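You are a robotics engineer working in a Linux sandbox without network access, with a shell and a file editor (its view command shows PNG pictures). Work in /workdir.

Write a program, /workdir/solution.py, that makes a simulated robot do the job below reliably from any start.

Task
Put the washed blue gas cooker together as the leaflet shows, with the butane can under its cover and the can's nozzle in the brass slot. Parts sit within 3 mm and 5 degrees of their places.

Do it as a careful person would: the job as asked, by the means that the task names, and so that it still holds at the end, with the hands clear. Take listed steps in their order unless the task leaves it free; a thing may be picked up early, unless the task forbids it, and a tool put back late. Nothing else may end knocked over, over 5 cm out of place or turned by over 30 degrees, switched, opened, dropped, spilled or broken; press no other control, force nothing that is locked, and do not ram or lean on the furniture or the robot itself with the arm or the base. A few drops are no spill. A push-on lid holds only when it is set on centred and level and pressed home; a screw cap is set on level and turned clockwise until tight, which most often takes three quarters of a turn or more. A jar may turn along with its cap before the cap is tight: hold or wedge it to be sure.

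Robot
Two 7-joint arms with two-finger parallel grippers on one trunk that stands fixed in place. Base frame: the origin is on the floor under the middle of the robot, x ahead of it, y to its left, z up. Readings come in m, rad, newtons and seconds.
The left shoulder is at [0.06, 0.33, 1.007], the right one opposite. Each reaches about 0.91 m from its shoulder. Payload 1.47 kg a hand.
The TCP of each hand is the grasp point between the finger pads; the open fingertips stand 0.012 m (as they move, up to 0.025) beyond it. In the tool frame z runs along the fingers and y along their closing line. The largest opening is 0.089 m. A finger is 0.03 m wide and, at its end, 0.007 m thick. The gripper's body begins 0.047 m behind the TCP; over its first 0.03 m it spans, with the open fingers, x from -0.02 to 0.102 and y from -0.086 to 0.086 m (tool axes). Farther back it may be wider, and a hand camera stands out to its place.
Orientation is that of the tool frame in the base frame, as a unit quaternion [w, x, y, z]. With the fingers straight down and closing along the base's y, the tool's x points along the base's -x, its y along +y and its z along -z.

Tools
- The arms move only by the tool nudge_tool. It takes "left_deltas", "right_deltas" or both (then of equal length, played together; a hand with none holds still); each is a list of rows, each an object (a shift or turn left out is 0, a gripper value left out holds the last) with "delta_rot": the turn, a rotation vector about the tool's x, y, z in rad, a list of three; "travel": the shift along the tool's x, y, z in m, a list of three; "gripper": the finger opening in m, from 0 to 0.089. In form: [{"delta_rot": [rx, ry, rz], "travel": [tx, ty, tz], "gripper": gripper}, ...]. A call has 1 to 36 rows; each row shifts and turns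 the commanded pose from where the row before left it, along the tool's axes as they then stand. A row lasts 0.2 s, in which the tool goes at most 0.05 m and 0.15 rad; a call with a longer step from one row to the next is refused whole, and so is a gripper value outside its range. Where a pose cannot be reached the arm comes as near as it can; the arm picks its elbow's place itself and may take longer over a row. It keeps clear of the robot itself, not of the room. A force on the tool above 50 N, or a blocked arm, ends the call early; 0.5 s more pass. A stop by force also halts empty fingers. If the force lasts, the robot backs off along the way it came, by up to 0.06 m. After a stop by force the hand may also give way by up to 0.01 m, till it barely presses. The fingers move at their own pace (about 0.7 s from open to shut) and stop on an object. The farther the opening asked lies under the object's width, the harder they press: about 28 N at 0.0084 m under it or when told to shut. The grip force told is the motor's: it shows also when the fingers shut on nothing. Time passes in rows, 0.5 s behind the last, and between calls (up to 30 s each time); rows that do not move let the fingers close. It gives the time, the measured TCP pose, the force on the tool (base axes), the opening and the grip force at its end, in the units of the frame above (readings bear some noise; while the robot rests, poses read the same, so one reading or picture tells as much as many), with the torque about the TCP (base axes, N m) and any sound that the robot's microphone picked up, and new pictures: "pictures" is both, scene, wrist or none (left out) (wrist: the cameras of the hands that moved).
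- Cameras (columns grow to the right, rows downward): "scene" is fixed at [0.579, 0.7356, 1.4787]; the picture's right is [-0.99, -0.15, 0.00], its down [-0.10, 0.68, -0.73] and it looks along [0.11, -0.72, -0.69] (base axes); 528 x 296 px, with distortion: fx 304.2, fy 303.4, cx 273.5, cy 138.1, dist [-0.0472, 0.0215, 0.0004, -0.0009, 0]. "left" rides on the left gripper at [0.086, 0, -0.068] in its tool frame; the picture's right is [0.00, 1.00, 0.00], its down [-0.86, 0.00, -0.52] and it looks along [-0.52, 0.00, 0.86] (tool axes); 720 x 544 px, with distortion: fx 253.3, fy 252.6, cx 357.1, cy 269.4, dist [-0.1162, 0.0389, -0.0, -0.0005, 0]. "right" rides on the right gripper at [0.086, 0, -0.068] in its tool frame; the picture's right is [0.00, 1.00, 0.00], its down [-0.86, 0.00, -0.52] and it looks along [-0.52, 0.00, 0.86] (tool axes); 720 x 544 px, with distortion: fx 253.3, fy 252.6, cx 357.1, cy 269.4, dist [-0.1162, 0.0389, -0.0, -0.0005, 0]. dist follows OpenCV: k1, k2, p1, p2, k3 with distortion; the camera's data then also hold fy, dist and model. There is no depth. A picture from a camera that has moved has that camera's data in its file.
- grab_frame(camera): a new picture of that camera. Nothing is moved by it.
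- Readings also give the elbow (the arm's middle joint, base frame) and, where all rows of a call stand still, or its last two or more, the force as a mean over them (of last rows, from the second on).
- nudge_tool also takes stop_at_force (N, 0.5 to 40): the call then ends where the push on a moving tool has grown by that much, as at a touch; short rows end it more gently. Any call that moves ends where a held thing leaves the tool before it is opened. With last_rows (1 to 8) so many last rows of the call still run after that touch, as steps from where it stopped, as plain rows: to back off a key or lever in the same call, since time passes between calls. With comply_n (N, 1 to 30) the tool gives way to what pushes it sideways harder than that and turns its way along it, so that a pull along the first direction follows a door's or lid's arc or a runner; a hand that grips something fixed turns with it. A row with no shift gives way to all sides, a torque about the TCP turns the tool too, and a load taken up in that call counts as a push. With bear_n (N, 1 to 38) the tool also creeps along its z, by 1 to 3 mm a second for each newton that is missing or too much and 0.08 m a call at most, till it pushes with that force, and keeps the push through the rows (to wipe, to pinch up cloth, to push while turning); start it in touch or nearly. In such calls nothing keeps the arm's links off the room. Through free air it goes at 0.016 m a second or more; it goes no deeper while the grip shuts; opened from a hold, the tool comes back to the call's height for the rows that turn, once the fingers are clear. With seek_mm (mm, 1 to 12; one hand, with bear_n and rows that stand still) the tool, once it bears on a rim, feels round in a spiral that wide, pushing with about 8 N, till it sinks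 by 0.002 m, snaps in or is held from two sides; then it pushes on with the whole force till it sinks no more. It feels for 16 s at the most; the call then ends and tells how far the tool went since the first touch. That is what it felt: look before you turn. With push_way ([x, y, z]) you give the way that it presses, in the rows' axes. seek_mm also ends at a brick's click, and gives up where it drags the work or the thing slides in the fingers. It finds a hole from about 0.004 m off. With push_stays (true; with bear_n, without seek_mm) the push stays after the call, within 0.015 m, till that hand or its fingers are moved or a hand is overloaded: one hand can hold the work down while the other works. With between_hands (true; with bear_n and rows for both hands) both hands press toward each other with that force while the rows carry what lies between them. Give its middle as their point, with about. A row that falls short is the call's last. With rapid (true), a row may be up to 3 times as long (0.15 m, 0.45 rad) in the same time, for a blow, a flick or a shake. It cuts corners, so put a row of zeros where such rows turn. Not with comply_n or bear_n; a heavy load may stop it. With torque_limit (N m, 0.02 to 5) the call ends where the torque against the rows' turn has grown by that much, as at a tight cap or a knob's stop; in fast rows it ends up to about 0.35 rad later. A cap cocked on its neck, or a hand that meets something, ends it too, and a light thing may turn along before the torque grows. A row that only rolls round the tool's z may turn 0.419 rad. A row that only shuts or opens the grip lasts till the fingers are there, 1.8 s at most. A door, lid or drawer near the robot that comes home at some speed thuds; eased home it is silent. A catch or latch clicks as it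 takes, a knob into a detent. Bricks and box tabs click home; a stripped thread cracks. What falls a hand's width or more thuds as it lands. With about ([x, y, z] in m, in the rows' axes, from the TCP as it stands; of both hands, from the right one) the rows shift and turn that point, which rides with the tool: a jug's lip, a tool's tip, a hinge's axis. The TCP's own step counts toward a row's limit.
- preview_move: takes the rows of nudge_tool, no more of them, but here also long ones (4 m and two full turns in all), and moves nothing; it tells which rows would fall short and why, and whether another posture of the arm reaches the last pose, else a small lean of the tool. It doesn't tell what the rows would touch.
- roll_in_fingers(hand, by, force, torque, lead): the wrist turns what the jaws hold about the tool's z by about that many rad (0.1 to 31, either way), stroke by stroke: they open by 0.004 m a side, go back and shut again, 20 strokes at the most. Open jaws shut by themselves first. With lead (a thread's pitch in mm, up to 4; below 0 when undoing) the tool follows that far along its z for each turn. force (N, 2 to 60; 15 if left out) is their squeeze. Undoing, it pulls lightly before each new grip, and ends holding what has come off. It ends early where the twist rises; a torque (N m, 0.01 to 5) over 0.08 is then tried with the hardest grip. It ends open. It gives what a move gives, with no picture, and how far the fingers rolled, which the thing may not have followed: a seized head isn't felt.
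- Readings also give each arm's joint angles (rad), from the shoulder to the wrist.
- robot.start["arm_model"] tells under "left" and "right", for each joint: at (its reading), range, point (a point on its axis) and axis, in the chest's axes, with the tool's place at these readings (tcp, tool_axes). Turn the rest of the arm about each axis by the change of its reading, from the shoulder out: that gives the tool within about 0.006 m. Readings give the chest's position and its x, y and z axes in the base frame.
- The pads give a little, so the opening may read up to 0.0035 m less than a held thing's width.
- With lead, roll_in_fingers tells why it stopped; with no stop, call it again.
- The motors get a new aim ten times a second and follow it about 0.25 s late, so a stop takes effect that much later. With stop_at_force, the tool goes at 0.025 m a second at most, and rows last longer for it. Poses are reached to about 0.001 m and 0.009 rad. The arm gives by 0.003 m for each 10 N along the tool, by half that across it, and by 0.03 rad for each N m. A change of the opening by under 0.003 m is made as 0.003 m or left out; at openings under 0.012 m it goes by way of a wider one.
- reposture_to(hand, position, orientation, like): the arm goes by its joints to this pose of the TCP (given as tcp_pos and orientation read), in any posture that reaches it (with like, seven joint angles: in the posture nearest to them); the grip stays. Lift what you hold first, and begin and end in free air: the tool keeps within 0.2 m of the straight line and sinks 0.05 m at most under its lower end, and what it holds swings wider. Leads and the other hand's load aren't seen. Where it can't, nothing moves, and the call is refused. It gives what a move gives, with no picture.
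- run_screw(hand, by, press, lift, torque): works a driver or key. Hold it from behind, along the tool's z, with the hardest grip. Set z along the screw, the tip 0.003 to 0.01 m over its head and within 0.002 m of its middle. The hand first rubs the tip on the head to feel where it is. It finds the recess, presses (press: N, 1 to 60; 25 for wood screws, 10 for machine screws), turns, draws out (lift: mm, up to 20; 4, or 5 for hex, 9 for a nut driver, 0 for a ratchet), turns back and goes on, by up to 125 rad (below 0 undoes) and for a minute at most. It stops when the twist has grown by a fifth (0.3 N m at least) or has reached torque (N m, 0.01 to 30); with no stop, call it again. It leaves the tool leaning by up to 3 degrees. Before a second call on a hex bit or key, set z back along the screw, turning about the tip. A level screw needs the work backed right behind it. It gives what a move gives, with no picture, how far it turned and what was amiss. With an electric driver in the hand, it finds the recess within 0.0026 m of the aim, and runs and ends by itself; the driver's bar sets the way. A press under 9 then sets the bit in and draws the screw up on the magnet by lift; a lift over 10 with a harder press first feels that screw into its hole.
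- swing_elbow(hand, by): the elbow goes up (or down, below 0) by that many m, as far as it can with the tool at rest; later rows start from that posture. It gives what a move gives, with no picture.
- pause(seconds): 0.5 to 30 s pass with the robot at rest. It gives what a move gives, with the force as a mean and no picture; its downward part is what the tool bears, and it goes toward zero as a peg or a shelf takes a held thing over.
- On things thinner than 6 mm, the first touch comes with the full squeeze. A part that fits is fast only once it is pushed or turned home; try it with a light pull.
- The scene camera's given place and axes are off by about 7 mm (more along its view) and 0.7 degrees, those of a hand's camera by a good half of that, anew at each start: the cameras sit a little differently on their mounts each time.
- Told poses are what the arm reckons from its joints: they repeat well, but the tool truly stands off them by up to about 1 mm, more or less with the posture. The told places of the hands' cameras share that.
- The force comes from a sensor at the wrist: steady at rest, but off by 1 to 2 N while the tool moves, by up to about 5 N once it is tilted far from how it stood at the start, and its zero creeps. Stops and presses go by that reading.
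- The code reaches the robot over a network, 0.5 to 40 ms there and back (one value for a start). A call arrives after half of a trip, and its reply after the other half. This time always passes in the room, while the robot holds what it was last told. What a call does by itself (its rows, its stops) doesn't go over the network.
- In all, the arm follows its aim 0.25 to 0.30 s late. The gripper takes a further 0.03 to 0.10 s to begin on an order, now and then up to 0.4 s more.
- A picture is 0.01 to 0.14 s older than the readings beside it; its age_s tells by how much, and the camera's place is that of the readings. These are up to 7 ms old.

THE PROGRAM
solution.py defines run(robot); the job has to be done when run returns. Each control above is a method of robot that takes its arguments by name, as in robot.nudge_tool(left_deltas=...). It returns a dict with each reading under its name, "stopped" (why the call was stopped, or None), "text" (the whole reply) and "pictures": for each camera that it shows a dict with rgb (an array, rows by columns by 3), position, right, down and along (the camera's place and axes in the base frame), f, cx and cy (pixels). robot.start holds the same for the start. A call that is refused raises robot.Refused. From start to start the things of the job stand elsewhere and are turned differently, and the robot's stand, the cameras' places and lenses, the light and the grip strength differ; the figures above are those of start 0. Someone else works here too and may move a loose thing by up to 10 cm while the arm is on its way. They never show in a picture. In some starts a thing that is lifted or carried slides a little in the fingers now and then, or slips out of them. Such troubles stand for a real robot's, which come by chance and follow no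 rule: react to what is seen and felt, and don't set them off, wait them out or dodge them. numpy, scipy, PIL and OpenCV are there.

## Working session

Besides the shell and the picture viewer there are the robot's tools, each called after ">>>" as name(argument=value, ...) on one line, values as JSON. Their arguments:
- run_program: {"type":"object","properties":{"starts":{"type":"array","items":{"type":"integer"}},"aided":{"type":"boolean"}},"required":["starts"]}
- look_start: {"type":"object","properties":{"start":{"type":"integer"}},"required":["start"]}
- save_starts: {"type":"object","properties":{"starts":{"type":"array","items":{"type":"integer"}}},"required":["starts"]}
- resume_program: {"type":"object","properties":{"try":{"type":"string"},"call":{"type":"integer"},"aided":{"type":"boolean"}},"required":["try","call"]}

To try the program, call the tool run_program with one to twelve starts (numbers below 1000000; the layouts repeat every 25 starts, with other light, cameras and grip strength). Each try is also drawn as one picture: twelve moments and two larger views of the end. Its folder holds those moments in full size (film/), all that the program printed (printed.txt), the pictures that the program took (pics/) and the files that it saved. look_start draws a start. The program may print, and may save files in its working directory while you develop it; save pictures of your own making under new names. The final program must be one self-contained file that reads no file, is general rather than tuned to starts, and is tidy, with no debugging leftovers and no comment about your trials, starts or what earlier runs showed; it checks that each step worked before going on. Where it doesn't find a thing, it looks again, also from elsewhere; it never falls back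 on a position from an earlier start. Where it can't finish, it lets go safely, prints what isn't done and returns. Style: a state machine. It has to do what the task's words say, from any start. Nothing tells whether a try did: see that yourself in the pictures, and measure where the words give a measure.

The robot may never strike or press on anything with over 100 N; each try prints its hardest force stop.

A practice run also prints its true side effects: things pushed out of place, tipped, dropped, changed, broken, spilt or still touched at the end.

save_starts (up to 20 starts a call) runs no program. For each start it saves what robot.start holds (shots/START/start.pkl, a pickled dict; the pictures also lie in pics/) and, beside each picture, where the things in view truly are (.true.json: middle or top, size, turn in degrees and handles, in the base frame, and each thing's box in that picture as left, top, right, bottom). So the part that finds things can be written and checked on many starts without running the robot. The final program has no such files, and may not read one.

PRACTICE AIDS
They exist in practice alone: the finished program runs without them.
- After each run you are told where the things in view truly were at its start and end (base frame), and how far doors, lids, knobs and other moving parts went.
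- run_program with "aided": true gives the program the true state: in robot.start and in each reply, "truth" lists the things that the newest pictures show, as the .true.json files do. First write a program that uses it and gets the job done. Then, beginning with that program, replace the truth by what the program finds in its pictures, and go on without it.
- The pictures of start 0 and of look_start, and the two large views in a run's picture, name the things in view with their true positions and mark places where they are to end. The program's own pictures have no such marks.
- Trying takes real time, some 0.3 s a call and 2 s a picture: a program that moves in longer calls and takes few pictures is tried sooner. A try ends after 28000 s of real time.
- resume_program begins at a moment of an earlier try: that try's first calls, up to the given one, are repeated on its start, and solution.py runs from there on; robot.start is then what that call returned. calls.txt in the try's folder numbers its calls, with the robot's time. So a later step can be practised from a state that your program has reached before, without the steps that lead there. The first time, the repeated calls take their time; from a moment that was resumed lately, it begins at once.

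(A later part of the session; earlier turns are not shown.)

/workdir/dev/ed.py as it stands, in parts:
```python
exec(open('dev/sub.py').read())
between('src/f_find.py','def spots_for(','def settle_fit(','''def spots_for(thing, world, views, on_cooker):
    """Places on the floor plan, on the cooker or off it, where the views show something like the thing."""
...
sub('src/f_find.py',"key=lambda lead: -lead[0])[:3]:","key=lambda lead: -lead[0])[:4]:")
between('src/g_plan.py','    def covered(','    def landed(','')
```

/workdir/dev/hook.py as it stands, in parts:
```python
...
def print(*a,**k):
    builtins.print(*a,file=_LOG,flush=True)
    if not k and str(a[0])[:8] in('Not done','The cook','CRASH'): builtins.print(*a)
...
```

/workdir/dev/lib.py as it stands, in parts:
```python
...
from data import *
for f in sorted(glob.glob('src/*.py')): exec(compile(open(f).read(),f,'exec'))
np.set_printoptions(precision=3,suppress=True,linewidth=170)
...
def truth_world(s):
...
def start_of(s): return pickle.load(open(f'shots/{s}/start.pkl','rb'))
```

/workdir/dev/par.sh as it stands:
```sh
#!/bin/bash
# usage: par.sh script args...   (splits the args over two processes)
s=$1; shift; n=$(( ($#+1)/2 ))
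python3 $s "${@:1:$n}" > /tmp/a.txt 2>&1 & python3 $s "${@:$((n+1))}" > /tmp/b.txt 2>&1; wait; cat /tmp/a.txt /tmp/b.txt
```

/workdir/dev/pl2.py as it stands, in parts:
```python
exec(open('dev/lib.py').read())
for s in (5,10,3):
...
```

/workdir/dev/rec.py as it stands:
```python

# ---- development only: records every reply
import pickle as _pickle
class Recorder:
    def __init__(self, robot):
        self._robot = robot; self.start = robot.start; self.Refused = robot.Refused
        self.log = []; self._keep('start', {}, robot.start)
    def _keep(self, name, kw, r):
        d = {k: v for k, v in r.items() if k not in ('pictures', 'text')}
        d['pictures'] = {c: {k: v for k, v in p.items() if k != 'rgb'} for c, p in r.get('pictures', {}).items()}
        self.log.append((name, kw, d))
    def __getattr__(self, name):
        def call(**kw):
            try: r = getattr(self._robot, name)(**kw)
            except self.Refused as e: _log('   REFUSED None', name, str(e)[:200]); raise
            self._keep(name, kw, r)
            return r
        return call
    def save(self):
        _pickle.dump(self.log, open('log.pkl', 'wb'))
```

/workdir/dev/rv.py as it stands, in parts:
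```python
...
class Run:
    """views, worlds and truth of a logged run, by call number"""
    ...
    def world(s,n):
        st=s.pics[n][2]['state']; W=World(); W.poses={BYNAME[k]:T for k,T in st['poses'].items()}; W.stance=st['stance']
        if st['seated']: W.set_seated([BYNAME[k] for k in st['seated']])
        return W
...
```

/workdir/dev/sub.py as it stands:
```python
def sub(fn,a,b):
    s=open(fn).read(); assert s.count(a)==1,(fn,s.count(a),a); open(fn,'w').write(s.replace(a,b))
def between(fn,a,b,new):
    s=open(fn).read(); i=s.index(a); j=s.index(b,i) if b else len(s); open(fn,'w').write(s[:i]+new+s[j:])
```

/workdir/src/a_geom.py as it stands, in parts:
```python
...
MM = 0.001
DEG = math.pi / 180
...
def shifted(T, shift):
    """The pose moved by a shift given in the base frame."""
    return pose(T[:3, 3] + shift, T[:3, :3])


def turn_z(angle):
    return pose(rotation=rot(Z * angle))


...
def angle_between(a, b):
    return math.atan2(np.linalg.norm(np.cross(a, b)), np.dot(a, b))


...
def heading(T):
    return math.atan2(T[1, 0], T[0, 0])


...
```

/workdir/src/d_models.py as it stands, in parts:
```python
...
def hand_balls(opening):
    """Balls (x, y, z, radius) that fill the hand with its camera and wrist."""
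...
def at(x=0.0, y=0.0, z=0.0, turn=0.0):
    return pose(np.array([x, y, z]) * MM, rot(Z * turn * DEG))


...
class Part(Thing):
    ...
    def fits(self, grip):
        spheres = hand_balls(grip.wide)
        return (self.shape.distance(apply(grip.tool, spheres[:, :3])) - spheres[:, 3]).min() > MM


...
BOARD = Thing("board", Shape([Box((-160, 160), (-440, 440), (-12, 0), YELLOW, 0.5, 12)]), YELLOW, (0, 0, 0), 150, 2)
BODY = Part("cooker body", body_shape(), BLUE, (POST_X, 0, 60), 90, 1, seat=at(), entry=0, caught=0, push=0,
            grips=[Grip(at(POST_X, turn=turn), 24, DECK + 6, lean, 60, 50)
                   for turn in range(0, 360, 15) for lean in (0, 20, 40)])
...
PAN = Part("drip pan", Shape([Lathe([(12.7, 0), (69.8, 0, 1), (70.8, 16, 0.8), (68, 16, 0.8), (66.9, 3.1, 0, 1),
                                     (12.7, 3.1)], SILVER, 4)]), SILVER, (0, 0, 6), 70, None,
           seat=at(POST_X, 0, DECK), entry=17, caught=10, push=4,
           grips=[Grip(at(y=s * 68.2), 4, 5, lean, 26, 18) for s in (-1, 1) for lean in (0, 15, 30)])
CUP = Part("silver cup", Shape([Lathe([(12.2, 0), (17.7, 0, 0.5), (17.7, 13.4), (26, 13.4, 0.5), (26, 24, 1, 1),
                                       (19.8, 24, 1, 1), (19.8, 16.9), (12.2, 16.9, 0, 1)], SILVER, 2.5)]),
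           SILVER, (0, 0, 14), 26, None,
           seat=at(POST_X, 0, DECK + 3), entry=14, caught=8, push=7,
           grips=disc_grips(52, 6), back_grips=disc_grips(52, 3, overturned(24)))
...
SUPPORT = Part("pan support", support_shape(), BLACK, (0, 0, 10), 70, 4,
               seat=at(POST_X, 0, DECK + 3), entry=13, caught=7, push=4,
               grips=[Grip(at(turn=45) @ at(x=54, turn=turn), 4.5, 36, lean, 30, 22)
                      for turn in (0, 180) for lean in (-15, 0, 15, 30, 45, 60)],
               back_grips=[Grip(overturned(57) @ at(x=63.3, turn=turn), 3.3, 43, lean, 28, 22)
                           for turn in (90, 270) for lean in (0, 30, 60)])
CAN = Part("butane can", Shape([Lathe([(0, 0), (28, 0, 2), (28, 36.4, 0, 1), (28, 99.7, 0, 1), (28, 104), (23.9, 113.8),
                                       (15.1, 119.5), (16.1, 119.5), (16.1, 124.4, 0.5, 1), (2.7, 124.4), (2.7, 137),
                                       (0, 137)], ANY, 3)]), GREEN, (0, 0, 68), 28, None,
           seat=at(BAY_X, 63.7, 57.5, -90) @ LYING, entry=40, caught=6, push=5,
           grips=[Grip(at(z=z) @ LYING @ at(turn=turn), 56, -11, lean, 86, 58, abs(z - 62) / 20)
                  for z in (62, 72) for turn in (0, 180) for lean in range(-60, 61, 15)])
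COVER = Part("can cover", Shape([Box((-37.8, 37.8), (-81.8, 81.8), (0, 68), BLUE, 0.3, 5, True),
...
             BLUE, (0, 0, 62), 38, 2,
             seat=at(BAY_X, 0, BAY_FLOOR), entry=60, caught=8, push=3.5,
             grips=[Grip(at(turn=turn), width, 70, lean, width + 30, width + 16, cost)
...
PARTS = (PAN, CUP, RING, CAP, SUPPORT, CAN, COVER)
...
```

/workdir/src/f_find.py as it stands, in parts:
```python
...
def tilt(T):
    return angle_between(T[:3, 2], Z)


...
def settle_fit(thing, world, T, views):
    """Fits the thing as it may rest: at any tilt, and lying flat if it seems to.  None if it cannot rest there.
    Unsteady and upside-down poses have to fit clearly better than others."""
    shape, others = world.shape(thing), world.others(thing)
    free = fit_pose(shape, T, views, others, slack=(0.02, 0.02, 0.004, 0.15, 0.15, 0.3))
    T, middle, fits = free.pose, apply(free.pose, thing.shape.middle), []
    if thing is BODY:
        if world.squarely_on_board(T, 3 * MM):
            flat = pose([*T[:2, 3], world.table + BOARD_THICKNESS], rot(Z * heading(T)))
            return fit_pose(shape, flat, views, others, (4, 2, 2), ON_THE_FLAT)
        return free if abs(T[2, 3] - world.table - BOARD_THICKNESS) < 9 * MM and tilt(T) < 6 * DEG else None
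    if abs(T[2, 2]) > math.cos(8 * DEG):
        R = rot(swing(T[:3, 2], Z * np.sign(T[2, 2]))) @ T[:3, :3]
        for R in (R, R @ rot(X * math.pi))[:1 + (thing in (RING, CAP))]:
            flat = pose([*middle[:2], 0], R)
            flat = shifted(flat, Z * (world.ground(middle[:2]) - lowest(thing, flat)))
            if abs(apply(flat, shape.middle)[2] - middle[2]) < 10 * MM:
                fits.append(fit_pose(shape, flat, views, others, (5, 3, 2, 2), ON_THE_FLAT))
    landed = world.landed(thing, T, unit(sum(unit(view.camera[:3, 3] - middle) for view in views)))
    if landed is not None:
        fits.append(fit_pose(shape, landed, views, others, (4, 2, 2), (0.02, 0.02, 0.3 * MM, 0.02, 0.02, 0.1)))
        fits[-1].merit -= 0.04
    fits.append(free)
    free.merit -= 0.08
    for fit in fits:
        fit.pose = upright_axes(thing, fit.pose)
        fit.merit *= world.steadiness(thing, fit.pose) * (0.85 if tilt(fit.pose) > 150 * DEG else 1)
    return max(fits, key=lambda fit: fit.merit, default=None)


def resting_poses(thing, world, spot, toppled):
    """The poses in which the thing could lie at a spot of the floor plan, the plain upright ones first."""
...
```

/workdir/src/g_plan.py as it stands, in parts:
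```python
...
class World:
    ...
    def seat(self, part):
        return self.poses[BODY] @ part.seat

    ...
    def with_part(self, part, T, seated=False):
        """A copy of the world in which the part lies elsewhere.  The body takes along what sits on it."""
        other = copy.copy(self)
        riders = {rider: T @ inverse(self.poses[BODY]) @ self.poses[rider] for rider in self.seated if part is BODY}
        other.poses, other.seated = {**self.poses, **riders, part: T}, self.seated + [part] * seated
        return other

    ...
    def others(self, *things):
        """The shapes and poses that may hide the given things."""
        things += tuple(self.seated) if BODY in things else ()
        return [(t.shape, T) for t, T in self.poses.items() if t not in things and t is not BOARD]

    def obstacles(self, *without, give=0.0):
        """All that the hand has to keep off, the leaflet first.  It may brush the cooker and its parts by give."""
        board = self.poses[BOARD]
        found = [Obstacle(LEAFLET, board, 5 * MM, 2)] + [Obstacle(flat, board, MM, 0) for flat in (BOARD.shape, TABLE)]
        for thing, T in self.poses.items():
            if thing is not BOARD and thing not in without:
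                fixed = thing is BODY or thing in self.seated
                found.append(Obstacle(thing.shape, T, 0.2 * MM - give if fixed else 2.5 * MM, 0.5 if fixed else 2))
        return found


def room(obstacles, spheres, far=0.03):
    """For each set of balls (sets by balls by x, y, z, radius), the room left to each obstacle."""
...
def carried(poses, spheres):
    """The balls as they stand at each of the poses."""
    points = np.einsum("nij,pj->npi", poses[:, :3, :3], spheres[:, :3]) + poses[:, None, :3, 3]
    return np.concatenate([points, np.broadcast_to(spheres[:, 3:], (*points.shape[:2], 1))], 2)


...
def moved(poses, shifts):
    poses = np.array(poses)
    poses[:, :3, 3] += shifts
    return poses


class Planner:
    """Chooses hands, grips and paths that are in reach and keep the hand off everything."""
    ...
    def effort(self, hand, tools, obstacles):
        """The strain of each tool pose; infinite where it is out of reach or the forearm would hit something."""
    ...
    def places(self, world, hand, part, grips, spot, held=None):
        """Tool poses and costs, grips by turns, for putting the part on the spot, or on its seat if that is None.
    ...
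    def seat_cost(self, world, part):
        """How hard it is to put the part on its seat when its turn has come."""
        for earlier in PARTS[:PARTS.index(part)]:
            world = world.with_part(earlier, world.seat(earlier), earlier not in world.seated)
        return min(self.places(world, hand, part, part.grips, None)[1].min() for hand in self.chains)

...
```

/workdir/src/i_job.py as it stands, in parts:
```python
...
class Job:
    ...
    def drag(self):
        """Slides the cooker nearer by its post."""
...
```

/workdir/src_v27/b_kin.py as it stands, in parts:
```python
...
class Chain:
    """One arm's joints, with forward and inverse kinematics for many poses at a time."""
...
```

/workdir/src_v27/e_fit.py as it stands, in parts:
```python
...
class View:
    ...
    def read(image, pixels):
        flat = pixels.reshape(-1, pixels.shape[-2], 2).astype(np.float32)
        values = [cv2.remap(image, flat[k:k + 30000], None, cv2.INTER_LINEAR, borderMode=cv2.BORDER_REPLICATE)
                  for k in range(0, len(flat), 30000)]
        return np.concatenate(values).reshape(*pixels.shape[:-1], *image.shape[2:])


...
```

```bash
cd /workdir; cat /tmp/reg.txt | awk 'NF>1'; wc -l < /tmp/reg.txt; grep -E "RIG|SEARCH|APPROACH|HAND_OVER|PUT_ASIDE|Setback|in place|CRASH| find .* m0" runs/045_start3006/dev.log | sed -e 's/ at\[.*\] err/ err/' -e 's/(<Lie.//' -e 's/: .>,)//' -e 's/ spot=False//' | tr -s ' ' | cut -c1-120; grep -B3 -A16 "APPROACH cooker" runs/044_start3006/dev.log | cut -c1-140;  grep "find cooker" runs/044_start3006/dev.log | head -1
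```

```text
040_start2072 support:0.48
040_start2076 cup:0.51!10
040_start2082 cup:0.54!9
041_start2089 cup:0.52!10
041_start2092 can:NONE
039_start2067 can:NONE
038_start2051 cup:0.54!9
49
 find cooker body () m0.65 s1068 err[-0.4 -0.1 0.3] yaw-0.3 tilt0.0/0
 find can cover () m0.71 s262 err[-0.7 0.6 -0.6] yaw0.2 tilt0.0/0
 find butane can () m0.74 s710 err[-0. 0.9 -0.6] yaw0.0 tilt0.0/0
 find drip pan () m0.77 s746 err[ 0.7 0. -0.5] yaw0.0 tilt0.0/0
 find pan support () m0.85 s1308 err[0.4 0.5 0. ] yaw-0.2 tilt0.0/0
 find brass ring () m0.77 s314 err[0.8 0.8 0. ] yaw0.0 tilt0.0/0
 find black cap () m0.73 s172 err[ 0.6 0.8 -0.5] yaw0.0 tilt0.0/0
 find silver cup () m0.79 s482 err[ 0.9 0.7 -0.5] yaw0.0 tilt0.0/0
#15 APPROACH drip pan left cost0.2 lean0
 RIG let go drip pan [29.6 31.7 0. ] at [663. 69.4 849.3]
#47 SEARCH
 find drip pan PUT_OUT m0.84 s578 err[ 0.7 0.5 -0.1] yaw0.0 tilt9.8/10
 find drip pan TOPPLED m0.84 s578 err[ 0.7 0.5 -0.1] yaw0.0 tilt9.8/10
#62 APPROACH drip pan left cost0.2 lean10
 find drip pan PUT_OUT m0.54 s178 err[ 3.5 3.3 -11.3] yaw0.0 tilt0.0/10
#65 APPROACH drip pan left cost0.3 lean0
 find drip pan PUT_OUT m0.47 s366 err[ 1.5 0.4 -11.3] yaw0.0 tilt0.0/10
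The drip pan is in place.
#91 APPROACH silver cup left cost0.1 lean0
 RIG let go silver cup [-31.1 34.4 0. ] at [602.6 73.7 848.2]
#125 SEARCH
 find silver cup PUT_OUT m0.74 s468 err[-0.1 0.5 -0.2] yaw0.0 tilt2.9/3
 find silver cup TOPPLED m0.74 s466 err[-0.1 0.5 -0.2] yaw0.0 tilt2.7/3
#139 APPROACH silver cup right cost0.9 lean27
The silver cup is in place.
#229 APPROACH brass ring left cost0.4 lean0
The brass ring is in place.
#258 APPROACH black cap left cost0.5 lean0
The black cap is in place.
#296 APPROACH pan support right cost0.0 lean0
The pan support is in place.
#331 SEARCH
 find butane can PUT_OUT m0.84 s499 err[ 0.7 0.9 -0.6] yaw0.0 tilt0.0/0
 find butane can TOPPLED m0.84 s499 err[ 0.7 0.9 -0.6] yaw0.0 tilt0.0/0
#352 SEARCH
 find butane can PUT_OUT m0.85 s500 err[ 0.6 0.9 -0.6] yaw0.0 tilt0.0/0
 find butane can TOPPLED m0.85 s500 err[ 0.6 0.9 -0.6] yaw0.0 tilt0.0/0
#368 SEARCH
 find butane can PUT_OUT m0.85 s498 err[ 0.6 0.9 -0.6] yaw0.0 tilt0.0/0
 find butane can TOPPLED m0.85 s498 err[ 0.6 0.9 -0.6] yaw0.0 tilt0.0/0
#385 SEARCH
 find butane can PUT_OUT m0.84 s498 err[ 0.7 0.8 -0.6] yaw0.0 tilt0.0/0
 find butane can TOPPLED m0.84 s498 err[ 0.7 0.8 -0.6] yaw0.0 tilt0.0/0
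   seating drip pan e0.30 m0.77 s176 off[0.8 0.3 0. ] err[ 0.6  1.2 -0.3] yaw0.0 tilt0.0/0
The drip pan is in place.
#122 PLAN
#122 APPROACH cooker body left cost0.6 lean0 spot=True
   cooker sc0.86 s431 moved[-0.2 -0.2 -0. ] err[ 1.   0.1 -0.2] yaw-0.3 tilt0.1/0
   refind cooker body m0.81 s431 moved[-0.2 -0.2 -0. ] err[ 1.   0.1 -0.2] yaw-0.3 tilt0.1/0
#125 GRASP
   there sc0.85 s319 d[0.1 0.  0.3]
   opening 23.6 miss[ 0.3 -0.  -0.4]
#132 DRAG
   cooker sc0.84 s426 moved[ 0.4 -0.6  0.1] err[ 0.8  0.9 -0.1] yaw0.3 tilt0.1/0
   refind cooker body m0.80 s426 moved[ 0.4 -0.6  0.1] err[ 0.8  0.9 -0.1] yaw0.3 tilt0.1/0
#139 PLAN
#139 APPROACH silver cup left cost0.1 lean0 spot=False
   refind silver cup m0.81 s154 moved[-0.1 -0.1 -0. ] err[ 0.6  0.7 -0.4] yaw0.0 tilt0.0/0
#143 GRASP
   there sc0.83 s161 d[-0.5  0.2  0.2]
   opening 51.5 miss[0.3 0.4 0.3]
#150 LIFT
   #151 SLIP z809.2 F[ 0.5  0.3 -0.1] open10.9
   find cooker body () m0.65 s1072 at[674.4  39.2 752. ] err[-0.5  0.2  0.3] yaw-0.4 tilt0.0/0
```

```bash
cd /workdir && cat > dev/ask2.py <<'EOF'
exec(open('dev/ask.py').read())
for d,calls in (('runs/045_start3006',(16,91,229,296,331,385)),('runs/044_start3006',(16,122,139))):
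    R=Run(d); st=R.log[0][2]; P=Planner({h:Chain(st,h) for h in('left','right')})
    for n0 in calls:
        n=next(m for m in R.pics if m>n0); W=R.world(n)
        left=[p for p in PARTS if p not in W.seated]; cs=[P.seat_cost(W,p) for p in left]; beyond=[p for p,c in zip(left,cs) if c>3.5]
        t=P.drag(W,beyond) if beyond and CUP in left else None
        print(n,W.poses[BODY][:3,3],round(heading(W.poses[BODY])/DEG,1),W.poses[BOARD][:2,3],np.array(cs),t and (t.cost,(t.spot-W.poses[BODY])[:2,3]))
EOF
python dev/ask2.py; cat src/b_kin.py
```

```text
20 [0.676 0.039 0.752] 0.7 [0.688 0.055] [0.146 0.086 0.413 0.423 0.    2.254 0.001] None
97 [0.676 0.039 0.752] 0.6 [0.688 0.055] [0.086 0.413 0.423 0.    2.322 0.001] None
235 [0.675 0.038 0.752] 1.0 [0.688 0.055] [0.413 0.423 0.    2.057 0.001] None
306 [0.675 0.038 0.752] 1.2 [0.688 0.055] [0.    2.017 0.001] None
340 [0.674 0.038 0.752] 1.3 [0.688 0.055] [  inf 0.001] None
388 [0.674 0.038 0.752] 1.3 [0.688 0.055] [  inf 0.001] None
19 [0.676 0.039 0.752] 0.7 [0.688 0.054] [0.146 0.086 0.413 0.423 0.    2.238 0.001] None
125 [0.676 0.039 0.751] 0.6 [0.688 0.054] [0.086 0.413 0.423 0.      inf 0.001] (np.float64(0.5625093738422946), array([-0.024,  0.   ]))
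143 [0.656 0.041 0.752] -0.7 [0.688 0.054] [0.086 0.413 0.423 0.    1.528 0.001] None

# -------------------------------------------------------------------------------------------- kinematics


class Chain:
    """One arm's joints, with forward and inverse kinematics for many poses at a time."""

    def __init__(self, start, hand):
        model = start["arm_model"][hand]
        chest = pose(start["chest position"], np.array(start["chest axes"]).T)
        self.zero = np.array(model["at"])
        self.low, self.high = np.array(model["range"]).T
        self.axes = unit(np.array(model["axis"]) @ chest[:3, :3].T)
        self.points = apply(chest, model["point"])
        self.tool = chest @ pose(model["tcp"], Rotation.from_matrix(np.array(model["tool_axes"]).T).as_matrix())
        self.shoulder = self.points[0]
        self.skews = np.array([np.cross(np.eye(3), a) for a in self.axes])

    def forward(self, q):
        """Tool rotations and positions, and each joint's axis and point, for rows of joint angles."""
        R, t = np.tile(np.eye(3), (len(q), 1, 1)), np.zeros((len(q), 3))
        axes, points = [], []
        for j, K in enumerate(self.skews):
            axes.append(R @ self.axes[j])
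            points.append(R @ self.points[j] + t)
            d = (q[:, j] - self.zero[j])[:, None, None]
            R = R @ (np.eye(3) + np.sin(d) * K + (1 - np.cos(d)) * (K @ K))
            t = points[-1] - R @ self.points[j]
        return R @ self.tool[:3, :3], R @ self.tool[:3, 3] + t, np.stack(axes, 1), np.stack(points, 1)

    def solve(self, targets, seeds, rounds=40, settle=0.25):
        """Postures near the seeds, by damped least squares, and their strain (infinite where the pose is missed).
        The spare joint settles toward an upright elbow."""
        q = np.clip(np.broadcast_to(seeds, (len(targets), 7)), self.low, self.high)
        low, high = self.low + 0.04, self.high - 0.04
        high[3] = 2.75
        for k in range(rounds + 1):
            R, p, axes, points = self.forward(q)
            error = np.hstack([targets[:, :3, 3] - p, 0.2 * rotvec(targets[:, :3, :3] @ R.transpose(0, 2, 1))])
            if k == rounds:
                break
            J = np.concatenate([np.cross(axes, p[:, None] - points), 0.2 * axes], 2).transpose(0, 2, 1)
            damping = 1e-5 + 0.05 * (error ** 2).sum(1)[:, None, None]
            Jinv = np.linalg.solve(J @ J.transpose(0, 2, 1) + damping * np.eye(6), J).transpose(0, 2, 1)
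            wish = 3 * (np.maximum(low + 0.3 - q, 0) - np.maximum(q - high + 0.3, 0))
            wish[:, 2] -= 0.7 * q[:, 2]
            wish *= settle if k < rounds - 5 else 0
            step = wish + (Jinv @ (error[:, :, None] - J @ wish[:, :, None]))[:, :, 0]
            step /= np.maximum(1, np.abs(step).max(1, keepdims=True) / 0.4)
            q = np.clip(q + step, low, high)
        return q, np.where(np.linalg.norm(error, axis=1) < 0.5 * MM, self.strain(q), np.inf)

    def strain(self, q):
        """How awkward postures are: near a joint's end, stretched out, folded up, low at the elbow, or twisted."""
        points = self.forward(q)[3]
        room = np.minimum(q - self.low, self.high - q)
        return (np.maximum(0.35 - room, 0).sum(1) * 4 + np.maximum(1.1 - q[:, 3], 0) ** 2 * 12
                + np.maximum(q[:, 3] - 2.55, 0) * 4 + np.maximum(0.25 - np.abs(q[:, 5]), 0) * 2
                + np.maximum(self.shoulder[2] + 0.05 - points[:, 3, 2], 0) * 10
                + 0.1 * np.abs(q[:, 2]) + np.maximum(np.abs(q[:, 2]) - 1.2, 0) * 3
                + np.maximum(np.abs(q[:, 4]) - 1.3, 0) * 0.4)

    def postures(self, targets):
        """The least strained posture for each pose, and its strain (infinite where out of reach)."""
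        targets = np.asarray(targets)
        way = targets[:, :3, 3] - self.shoulder
        seeds = np.tile([0.0, 0.3, 0.0, 1.6, 0.0, 1.3, 0.0], (len(targets), 1))
        straight = self.forward(seeds[:1])[1][0] - self.shoulder
        seeds[:, 0] = wrap(np.arctan2(way[:, 1], way[:, 0]) - math.atan2(straight[1], straight[0])) * self.axes[0, 2]
        R, _, axes, _ = self.forward(seeds)
        local = R.transpose(0, 2, 1) @ targets[:, :3, :3]
        roll = np.arctan2(local[:, 1, 0] - local[:, 0, 1], local[:, 0, 0] + local[:, 1, 1])
        seeds[:, 6] = roll * np.sign((axes[:, 6] * R[:, :, 2]).sum(1))
        q, strain = self.solve(targets, seeds)
        unwound, flipped = seeds.copy(), q.copy()
        unwound[:, 6] -= np.sign(seeds[:, 6]) * 2 * math.pi
        flipped[:, 4:] = wrap(q[:, 4:] * [1, -1, 1] + [math.pi, 0, math.pi])
        for other, promising in ((unwound, np.abs(seeds[:, 6]) > 2.2), (flipped, np.abs(q[:, 4]) > 1.3)):
            index = np.flatnonzero(promising)
            if len(index):
                other_q, other_strain = self.solve(targets[index], other[index])
                better = other_strain < strain[index]
                q[index[better]], strain[index[better]] = other_q[better], other_strain[better]
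        return q, strain

    def easiest(self, target):
        return self.postures([target])[0][0]

    def trail(self, joints, paths):
        """The postures in which paths of equal length end, and the worst strain along each.
        As in the robot's straight moves, the joints turn as little as they can."""
        worst = np.zeros(len(paths))
        for poses in np.swapaxes(paths, 0, 1):
            joints, strain = self.solve(poses, joints, rounds=6, settle=0)
            worst = np.maximum(worst, strain)
        return joints, worst


def told_pose(reply, hand):
    w, x, y, z = reply[hand + "_orientation"]
    return pose(reply[hand + "_tcp_pos"], Rotation.from_quat([x, y, z, w]).as_matrix())
```

```bash
cd /workdir && cat > dev/ask2.py <<'EOF'
exec(open('dev/ask.py').read())
R=Run('runs/045_start3006'); st=R.log[0][2]; P=Planner({h:Chain(st,h) for h in('left','right')})
for n in (306,340):
    W=R.world(n)
    if SUPPORT not in W.seated: W=W.with_part(SUPPORT,W.seat(SUPPORT),True)
    print(n,[p.name for p in W.seated],W.poses[BODY][:3,3]*1000,tilt(W.poses[BODY])/DEG)
    ob=W.obstacles(CAN); names=['leaflet','board','table']+[t.name for t in W.poses if t not in (BOARD,CAN)]
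    for hand in P.chains:
        for gi,g in enumerate(CAN.grips):
            tools=W.seat(CAN)@CAN.turns@g.tool
            e0=P.effort(hand,tools,ob); e1=P.effort(hand,moved(tools,Z*0.08),ob)
            for k in np.flatnonzero(np.isfinite(e0+e1)):
                sp=np.min([room(ob,carried(moved(tools[k:k+1],Z*0.08*s),hand_balls(o)))[0] for o,s in ((g.width,0),(g.loose,0),(g.loose,.25),(g.loose,.6),(g.loose,1))],0)-[o.margin for o in ob]
                if sp.min()>-1.5*MM: print('  ',hand,gi,k,'lean%.0f'%(angle_between(-tools[k][:3,2],Z)/DEG),'eff %.1f %.1f'%(e0[k],e1[k]),names[sp.argmin()],'%.2f'%(sp.min()/MM),'leaflet %.1f'%(sp[0]/MM))
W=R.world(97)
for dx in (-10,-5,-2,0,2,5,10):
    print(dx,[round(float(P.seat_cost(W.with_part(BODY,shifted(W.poses[BODY],X*dx*MM)@turn_z(a*DEG)),CAN)),1) for a in (-2,-1,0,1,2)])
EOF
python dev/ask2.py
```

```text
306 ['drip pan', 'silver cup', 'brass ring', 'black cap', 'pan support'] [675.063  38.184 751.825] 0.07208464514336765
   left 0 0 lean45 eff 1.1 1.4 pan support -0.58 leaflet 25.0
   left 15 0 lean45 eff 1.1 1.4 pan support -0.58 leaflet 25.0
   left 16 0 lean45 eff 1.3 1.6 cooker body 0.00 leaflet 25.0
   left 31 0 lean45 eff 1.3 1.6 cooker body 0.00 leaflet 25.0
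340 ['drip pan', 'silver cup', 'brass ring', 'black cap', 'pan support'] [674.357  37.986 752.162] 0.031784589548932124
   left 0 0 lean45 eff 0.9 1.2 cooker body -0.00 leaflet 25.0
   left 15 0 lean45 eff 0.9 1.2 cooker body -0.00 leaflet 25.0
   left 16 0 lean45 eff 1.1 1.4 cooker body -0.00 leaflet 25.0
   left 31 0 lean45 eff 1.1 1.4 cooker body -0.00 leaflet 25.0
-10 [1.8, 1.5, 1.3, 1.1, 0.9]
-5 [2.0, 2.1, 1.7, 1.4, 1.2]
-2 [3.2, 2.5, 2.0, 1.7, 1.4]
0 [3.9, 2.9, 2.3, 1.9, 1.6]
2 [3.3, 3.5, 2.7, 2.1, 1.8]
5 [inf, 5.0, 3.4, 2.7, 2.1]
10 [inf, inf, inf, 4.1, 3.1]
```

```bash
cd /workdir && python - <<'EOF'
exec(open('dev/sub.py').read())
sub('src/g_plan.py','0.2 * MM - give if fixed','0.1 * MM - give if fixed')
EOF
cat > dev/edge.py <<'EOF'
exec(open('dev/lib.py').read())
rng=np.random.default_rng(0)
for s in map(int,sys.argv[1:]):
    W=truth_world(s); st=start_of(s); P=Planner({h:Chain(st,h) for h in('left','right')})
    if BODY not in W.poses: continue
    cs=[P.seat_cost(W,p) for p in PARTS]; beyond=[p for p,c in zip(PARTS,cs) if c>3.5]; note=''
    if beyond:
        t=P.drag(W.with_part(PAN,W.seat(PAN),True),beyond); note='drag %s'%(t and ((t.spot-W.poses[BODY])[:2,3]/MM).round())
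        if t: W=W.with_part(BODY,t.spot)
    worst={}
    for part in (CAN,COVER,SUPPORT):
        c=[]
        for k in range(8):
            V=W.with_part(BODY,shifted(W.poses[BODY],[*rng.uniform(-2,2,2)*MM,0])@turn_z(rng.uniform(-.7,.7)*DEG))
            for e in PARTS[:PARTS.index(part)]:
                V=V.with_part(e,V.seat(e)@at(*rng.uniform(-2,2,2),turn=rng.uniform(-3,3)*(e is SUPPORT)),True)
            c.append(min(P.places(V,h,part,part.grips,None)[1].min() for h in P.chains))
        worst[part.name.split()[-1]]='%.1f/%.1f'%(np.median(c),max(c))
    print(s,note,*worst.values(),flush=True)
EOF
time dev/par.sh dev/edge.py $(seq 0 24)
```

```text
0  0.4/0.4 0.0/0.0 0.0/0.0
1 drag [-72.   0.] 0.7/0.9 0.0/0.0 0.0/0.0
2  0.4/0.4 0.0/0.0 0.0/0.0
3  0.4/0.4 0.0/0.0 0.0/0.0
4  0.4/0.4 0.0/0.0 0.0/0.0
5  0.4/0.4 0.0/0.0 0.0/0.0
6  2.0/2.1 0.0/0.0 0.0/0.0
7  0.4/0.4 0.0/0.0 0.0/0.0
8  0.4/0.4 0.0/0.0 0.0/0.0
9  0.4/0.4 0.0/0.0 0.0/0.0
10  0.4/0.4 0.0/0.0 0.0/0.0
11  0.4/0.4 0.0/0.0 0.0/0.0
12  0.4/0.4 0.0/0.0 0.0/0.0
13  0.4/0.4 0.0/0.0 0.0/0.0
14  0.4/0.4 0.0/0.0 0.0/0.0
15  0.4/0.4 0.0/0.0 0.0/0.0
16  0.4/0.4 0.0/0.0 0.0/0.0
17  0.4/0.4 0.0/0.0 0.0/0.0
18  0.4/0.4 0.0/0.0 0.0/0.0
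19  0.4/0.4 0.0/0.0 0.0/0.0
20  0.4/0.4 0.0/0.0 0.0/0.0
21  0.4/0.4 0.0/0.0 0.0/0.0
22  0.4/0.4 0.0/0.0 0.0/0.0
23  0.4/0.4 0.0/0.0 0.0/0.0
24  0.4/0.4 0.0/0.0 0.0/0.0
real	3m36.506s
user	6m22.168s
sys	0m1.419s
```

```bash
cd /workdir && sed -i "s#glob.glob('src/\*.py')#glob.glob(os.environ.get('SRC','src')+'/*.py')#" dev/lib.py && time SRC=src_v27 dev/par.sh dev/sv.py runs/040_start2072 runs/040_start2076 runs/040_start2082 runs/041_start2089 runs/041_start2092 runs/039_start2067 runs/038_start2051; diff <(cat src_v27/*.py) <(cat src/*.py)
```

```text
040_start2072 support:0.48
040_start2076 cup:0.51!10
040_start2082 cup:0.54!9
041_start2089 cup:0.52!10
041_start2092 can:NONE
039_start2067 can:NONE
038_start2051 cup:0.54!9
107a108,112
> def lattice(*spans, step):
>     """All shifts up to the spans along x, y and z."""
>     return np.array(list(itertools.product(*(np.arange(-int(s / step), int(s / step) + 1) * step for s in spans))))
> 
> 
320,321c325,326
<     def __init__(self, solids):
<         self.solids = solids
---
>     def __init__(self, solids, hollow=False):
>         self.solids, self.hollow = solids, hollow
341a347,353
>     @functools.cached_property
>     def shell(self):
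>         """A cloud of points all over its faces, close under their surface.  A hollow shape has no underside."""
>         points = self.middle + lattice(*(self.high - self.middle), step=2.8 * MM)
>         points = points[points[:, 2] >= self.low[2] + 3 * MM * self.hollow]
>         return points[np.abs(self.distance(points) + 1.5 * MM) < 1.5 * MM]
> 
564c576,577
<                                  Box((-6.7, 6.7), (-24.8, 24.8), (64, 84), BLACK, 2.9, 3)]), BLUE, (0, 0, 62), 38, 2,
---
>                                  Box((-6.7, 6.7), (-24.8, 24.8), (64, 84), BLACK, 2.9, 3)], hollow=True),
>              BLUE, (0, 0, 62), 38, 2,
567c580,581
<                     for turn, width, cost in ((90, 13.4, 0), (0, 49.6, 1.2)) for lean in range(-45, 61, 15)])
---
>                     for turn, width, cost in ((90, 13.4, 0), (0, 49.6, 1.2)) for lean in range(-45, 61, 15)],
>              back_grips=[Grip(overturned(68) @ at(turn=90), 75.6, 28, lean, 88.5, 86) for lean in (-30, 0, 30)])
842,844c856,858
< def lattice(*spans, step):
<     """All shifts up to the spans along x, y and z."""
<     return np.array(list(itertools.product(*(np.arange(-int(s / step), int(s / step) + 1) * step for s in spans))))
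---
> class Lie(enum.Enum):
>     """How a thing may lie: as it is put out or, after a fall, toppled on the flat or propped on other things."""
>     PUT_OUT, TOPPLED, PROPPED = range(3)
864a879,892
> def plan_cells(spots):
>     return (spots - FLOOR_PLAN[0, 0]) / CELL
> 
> 
> def relief(world):
>     """For each cell of the floor plan, the least and the most that the topmost surface may be high close by."""
>     height = world.ground(FLOOR_PLAN).astype(np.float32)
>     for shape, T in world.others():
>         points = apply(T, shape.shell)
>         cells = np.clip(plan_cells(points[:, :2]).round().astype(int), 0, np.array(height.shape) - 1)
>         np.maximum.at(height, tuple(cells.T), points[:, 2])
>     return np.dstack([cv2.erode(height, np.ones((3, 3))), cv2.dilate(height, np.ones((3, 3)))])
> 
> 
898a927,933
> def all_attitudes(thing):
>     """Rotations that come close to any way in which a thing may be turned."""
>     spins = [0] if thing.round else np.arange(0, thing.period, 15 * DEG)
>     return [rot(Z * a) @ rot(Y * t) @ rot(Z * spin) for t in np.arange(0, 181, 15) * DEG
>             for a in np.linspace(0, 2 * math.pi, max(1, round(24 * math.sin(t))), endpoint=False) for spin in spins]
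> 
> 
1029a1065,1066
>     fits.append(free)
>     free.merit -= 0.08
1047c1084,1111
< def lead_at(thing, world, views, spot, toppled):
---
> def propped_poses(thing, heights, spot, shifts):
>     """Poses over a spot, each with the shifts that leave it on the relief and borne up on all sides of its middle."""
>     shape, sides = thing.shape, rot(np.outer(np.arange(6) * 60 * DEG, Z))[:, 0]
>     cloud = np.vstack([points[::1 + len(points) // 130] for points in (shape.skin, shape.shell)])
>     for R in all_attitudes(thing):
>         T = pose([*(spot - (R @ thing.blob_at)[:2]), 0], R)
>         points = apply(T, cloud)
>         under = View.read(heights, plan_cells(points[:, :2] + shifts[:, None, :2])[..., ::-1])
>         least, most = np.moveaxis(under - points[:, 2:].astype(np.float32), 2, 0)
>         bearing = sides @ R @ (cloud - shape.middle).T > -5 * MM
>         highest = np.min([most[:, side].max(1) for side in bearing], 0) + 0.05 * shape.reach
>         levels = least.max(1)[:, None] + np.arange(-0.5, 5) * 6 * MM
>         rows, columns = np.nonzero(levels < highest[:, None])
>         if len(rows):
>             yield T, shifts[rows] + np.outer(levels[rows, columns], Z)
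> 
> 
> def propped_starts(thing, world, views, spot, shifts, blur):
>     """The poses on other things round a spot that suit the edges best, each in several slight turns."""
>     shape, heights = thing.shape, relief(world)
>     rated = [best_starts(shape, [T], some, views, blur, 1, rough=True)[0]
>              for T, some in propped_poses(thing, heights, spot, shifts)]
>     turns = rot(lattice(1, 1, not thing.round, step=1) * 6 * DEG)
>     return [T @ pose(shape.middle - R @ shape.middle, R)
>             for _, T in sorted(rated, key=lambda item: -item[0])[:8] for R in turns]
> 
> 
> def lead_at(thing, world, views, spot, lie):
1058,1064c1122,1133
<     guesses = [T for T in resting_poses(thing, rest, spot, toppled) if known is None or gap(T, known)[1] < 50 * DEG]
<     rise = 2 * step if rest.on_cooker(spot, 0.02) else 0
<     shifts, close = lattice(span, span, rise, step=step) + Z * rise, lattice(step, step, step / 2, step=step / 2)
<     plain = best_starts(shape, guesses[:1], shifts, near[:3], blur, 1, rough=True)
<     starts = best_starts(shape, guesses, shifts, near[:3], blur, 12, rough=True)
<     starts = best_starts(shape, [T for _, T in starts], close, near, max(blur - 1, 1), 3)
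<     return starts[0][0], near, [T for _, T in plain + starts]
---
>     if lie is Lie.PROPPED:
>         plain, starts = [], propped_starts(thing, rest, near[:3], spot, lattice(span, span, 0, step=step), blur)
>     else:
>         guesses = [T for T in resting_poses(thing, rest, spot, lie is Lie.TOPPLED)
>                    if known is None or gap(T, known)[1] < 50 * DEG]
>         rise = 2 * step if rest.on_cooker(spot, 0.02) else 0
>         shifts = lattice(span, span, rise, step=step) + Z * rise
>         plain = best_starts(shape, guesses[:1], shifts, near[:3], blur, 1, rough=True)
>         starts = [T for _, T in best_starts(shape, guesses, shifts, near[:3], blur, 12, rough=True)]
>     starts = best_starts(shape, starts, lattice(step, step, step / 2, step=step / 2), near, max(blur - 1, 1), 3)
>     flipped = [T @ overturned(2 * thing.blob_at[2] / MM) for _, T in starts[:1] if lie is not Lie.PUT_OUT]
>     return starts[0][0] if starts else 0, near, [T for _, T in plain + starts] + flipped
1071c1140
< def find(thing, world, views, toppled=False):
---
> def find(thing, world, views, lie=Lie.PUT_OUT):
1079c1148
<     leads = sorted((lead_at(thing, world, views, spot, toppled) for spot in spots), key=lambda lead: -lead[0])
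---
>     leads = sorted((lead_at(thing, world, views, spot, lie) for spot in spots), key=lambda lead: -lead[0])
1086a1156,1161
> def find_fallen(part, world, views):
>     """Searches the views for a part however it lies: on the flat and, unless that is convincing, on other things."""
>     flat = best_fit(find(part, world, views, lie) for lie in (Lie.PUT_OUT, Lie.TOPPLED))
>     return flat if flat and flat.merit > 0.6 else best_fit([flat, find(part, world, views, Lie.PROPPED)])
> 
> 
1105c1180
<     there = find(thing, world, views, toppled=tilt(T) > 65 * DEG)
---
>     there = find(thing, world, views, Lie.TOPPLED if tilt(T) > 65 * DEG else Lie.PUT_OUT)
1203c1278
<         points = apply(T, thing.shape.skin)
---
>         points = apply(T, np.vstack([thing.shape.skin, thing.shape.shell]))
1223c1298
<                 found.append(Obstacle(thing.shape, T, 0.2 * MM - give if fixed else 2.5 * MM, 0.5 if fixed else 2))
---
>                 found.append(Obstacle(thing.shape, T, 0.1 * MM - give if fixed else 2.5 * MM, 0.5 if fixed else 2))
1922d1996
<         falls = (False,) if thing is BODY else (False, True)
1928c2002
<                 fit = best_fit(find(thing, self.world, views, toppled) for toppled in falls)
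---
>                 fit = (find if thing is BODY else find_fallen)(thing, self.world, views)
1937a2012
>                 self.glimpses = nearest_views(views, weak.pose[:3, 3], 2) if weak else []
real	2m12.052s
user	3m46.618s
sys	0m0.899s
```

```bash
cd /workdir && python - <<'EOF'
exec(open('dev/sub.py').read())
sub('src/f_find.py','''    """Fits the thing as it may rest: at any tilt, and lying flat if it seems to.  None if it cannot rest there.
    Unsteady and upside-down poses have to fit clearly better than others."""''','''    """Fits the thing as it may rest: flat if it seems to, landed on something, or just as it is seen.
    The less a pose is tied down, the better it has to fit, and so do unsteady and upside-down ones.
    None for a body that cannot stand there."""''')
sub('src/f_find.py','''    fits.append(free)
    free.merit -= 0.08
''','''    fits.append(free)
    fits[-1].merit -= 0.08
''')
sub('src/f_find.py','''    return max(fits, key=lambda fit: fit.merit, default=None)


def resting''','''    return max(fits, key=lambda fit: fit.merit)


def resting''')
sub('src/f_find.py','''    """For each cell of the floor plan, the least and the most that the topmost surface may be high close by."""''','''    """For each cell of the floor plan, the lowest and the highest that the topmost surface is close by."""''')
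EOF
awk '/^#139 APPROACH/,/^#229/' runs/045_start3006/dev.log | grep -vE "hop $" | cut -c1-130 | head -60
```

```text
#139 APPROACH silver cup right cost0.9 lean27 spot=False
   refind silver cup m0.58 s134 moved[ 0.5 -0.1 -0.4] err[-0.4  0.7 -0.6] yaw0.0 tilt2.0/3
#148 GRASP
   there sc0.77 s147 d[-1.3  0.1  0.6]
   opening 52.1 miss[-0.2  1.8  4.9]
#155 LIFT
   held m0.44 s104 change[-30.3  -0.1  40.5][-0.9  3.9 -0.5] err[ -6.3   8.4 -49.6] yaw0.0 tilt4.3/1
#157 CARRY
   held m0.43 s153 change[-2.5 -0.   0.8][-0.3 -3.9 -0.1] err[-10.2  12.2 -50.3] yaw0.0 tilt4.1/5
   cooker sc0.72 s406 moved[-0.3 -0.6 -0.3] err[ 0.3 -0.5 -0.1] yaw-0.2 tilt0.0/0
#161 ALIGN
   held m0.49 s152 change[-0.4  0.   0.4][0.  0.3 0. ] err[ -6.9  10.5 -52. ] yaw0.0 tilt0.3/1
   cooker sc0.76 s408 moved[-0.   0.1  0. ] err[ 0.3 -0.4 -0.1] yaw-0.2 tilt0.0/0
#163 INSERT
   at[ 0.5  0.2 24. ] F[-0.1 -0.1 -0.2]
#167 LOCATE
   held m0.48 s154 change[ 3.9 -0.1 -5.4][-0.3  4.5 -0.2] err[-15.8 -12.3 -41.8] yaw0.0 tilt5.9/11
   held m0.48 s152 change[-2.1  0.1  4.5][ 0.3 -2.8  0.2] err[  9.9  -3.  -50.7] yaw0.0 tilt26.9/25
   cooker sc0.74 s927 moved[0.2 0.4 0. ] err[ 0.5 -0.1 -0.1] yaw-0.2 tilt0.0/0
   refind cooker body m0.72 s927 moved[0.2 0.4 0. ] err[ 0.5 -0.1 -0.1] yaw-0.2 tilt0.0/0
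#174 CARRY
   held m0.46 s148 change[  5.2  -0.2 -12.5][-1.1 -6.  -0.7] err[ -8.4  10.7 -36.6] yaw0.0 tilt6.3/3
   cooker sc0.73 s394 moved[-0.1 -0.6 -0.1] err[ 0.4 -0.6 -0.1] yaw-0.2 tilt0.0/0
#177 CARRY
   held m0.47 s150 change[-0.6 -0.1  0.6][-0.3  0.  -0.2] err[ -4.1   9.4 -38.7] yaw0.0 tilt0.4/4
   cooker sc0.78 s398 moved[0.  0.2 0. ] err[ 0.4 -0.5 -0.1] yaw-0.2 tilt0.0/0
#180 ALIGN
   held m0.48 s150 change[ 0.1 -0.  -0. ][-0.1  0.5 -0.1] err[ -4.6   9.4 -38.5] yaw0.0 tilt0.3/3
   cooker sc0.75 s400 moved[-0.   0.   0.1] err[ 0.4 -0.4 -0.1] yaw-0.2 tilt0.0/0
#182 INSERT
   at[-1.1 -0.1 24.6] F[-0.1 -0.4  0. ]
#186 ALIGN
   held m0.49 s151 change[0.  0.  0.2][-0.1  0.4 -0. ] err[ -4.5   9.2 -38.2] yaw0.0 tilt0.2/3
   cooker sc0.75 s400 moved[-0.1 -0.1 -0.1] err[ 0.2 -0.5 -0.1] yaw-0.3 tilt0.0/0
#188 INSERT
   at[-0.4  0.5 24.6] F[ 0.1 -0.3 -0.2]
#192 LOCATE
   held m0.52 s148 change[-7.   0.2  7. ][ 1.2 -2.9  1. ] err[-17.8 -13.8 -43.2] yaw0.0 tilt16.7/9
   held m0.64 s146 change[ 36.9   0.1 -32.3][0.5 9.8 0.3] err[-0.3  0.2 -0.1] yaw0.0 tilt28.5/27
   cooker sc0.75 s920 moved[0.1 0.4 0.1] err[ 0.4 -0.2 -0. ] yaw-0.1 tilt0.0/0
   refind cooker body m0.73 s920 moved[0.1 0.4 0.1] err[ 0.4 -0.2 -0. ] yaw-0.1 tilt0.0/0
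#200 CARRY
   held m0.59 s147 change[-0.7  0.1 -0.2][ 0.3 -2.6  0.1] err[-0.5  0.4 -0.1] yaw0.0 tilt2.6/2
   cooker sc0.74 s394 moved[-0.3 -0.3 -0.1] err[ 0.  -0.5 -0.1] yaw-0.2 tilt0.0/0
#203 ALIGN
   held m0.62 s148 change[1.3 0.  0. ][0.  3.3 0. ] err[-0.1  0.1 -0.3] yaw0.0 tilt3.1/1
   cooker sc0.68 s398 moved[-0.2  0.1  0.1] err[-0.2 -0.4  0. ] yaw-0.1 tilt0.0/0
#205 INSERT
   #208 touch z859.6 F[ 0.3 -0.2  1.1] open51.5
   at[ 0.8  0.7 -0.2] F[ 0.3 -0.2  1.1]
#208 RELEASE
#213 INSPECT
   cooker sc0.74 s452 moved[ 0.4 -0.1 -0.2] err[ 0.2 -0.5 -0.1] yaw-0.2 tilt0.0/0
   refind cooker body m0.70 s452 moved[ 0.4 -0.1 -0.2] err[ 0.2 -0.5 -0.1] yaw-0.2 tilt0.0/0
   seating silver cup e1.45 m0.67 s140 off[ 1.1 -0.1  1.5] err[ 0.8 -0.2  1.3] yaw0.0 tilt5.8/0
   cooker sc0.75 s1224 moved[-0.1 -0.2  0.2] err[ 0.2 -0.8  0. ] yaw0.0 tilt0.1/0
   refind cooker body m0.74 s1224 moved[-0.1 -0.2  0.2] err[ 0.2 -0.8  0. ] yaw0.0 tilt0.1/0
   seating silver cup e0.42 m0.76 s414 off[ 0.5  1.  -0. ] err[ 0.2  0.5 -0. ] yaw0.0 tilt0.1/0
The silver cup is in place.
#229 PLAN
```

```bash
cd /workdir && awk 'length>120' src/*.py; cat dev/build.sh; wc -l src/*.py; grep -n "def fit_held" -A70 src/*.py | head -130
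```

```text
#!/bin/bash
cd /workdir; if [ "$1" = final ]; then cat src/*.py > solution.py; else cat src/*.py dev/rec.py dev/hook.py $1 > solution.py; fi; python -c "import solution"
   113 src/a_geom.py
   101 src/b_kin.py
   182 src/c_shapes.py
   190 src/d_models.py
   258 src/e_fit.py
   353 src/f_find.py
   393 src/g_plan.py
   102 src/h_arm.py
   570 src/i_job.py
  2262 total
src/f_find.py:341:def fit_held(part, held, world, view):
src/f_find.py-342-    """The fit of a part between the fingers, where it may have slid along the pads or turned about their line.
src/f_find.py-343-    The farther it would have turned, the better it has to fit."""
src/f_find.py-344-    axes, T, others = view.tool[:3, :3], view.tool @ held, world.others(part)
src/f_find.py-345-    slack = (5 * MM, 0.2 * MM, 5 * MM, 1 * DEG, 5 * DEG, 1 * DEG)
src/f_find.py-346-    fit = fit_pose(part.shape, T, [view], others, slack=slack, axes=axes)
src/f_find.py-347-    if fit.merit > 0.65:
src/f_find.py-348-        return fit
src/f_find.py-349-    guesses = [view.tool @ pose(rotation=rot(Y * a * DEG)) @ held for a in range(-45, 46, 5)]
src/f_find.py-350-    shifts = lattice(35 * MM, 0, 35 * MM, step=2.5 * MM) @ axes.T
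src/f_find.py-351-    slid = [fit_pose(part.shape, start, [view], others, slack=slack, axes=axes)
src/f_find.py-352-            for _, start in best_starts(part.shape, guesses, shifts, [view], 2, 4)]
src/f_find.py-353-    return max([fit, *slid], key=lambda other: other.merit - 0.03 * (other is not fit) - 0.15 * gap(other.pose, T)[1])
```

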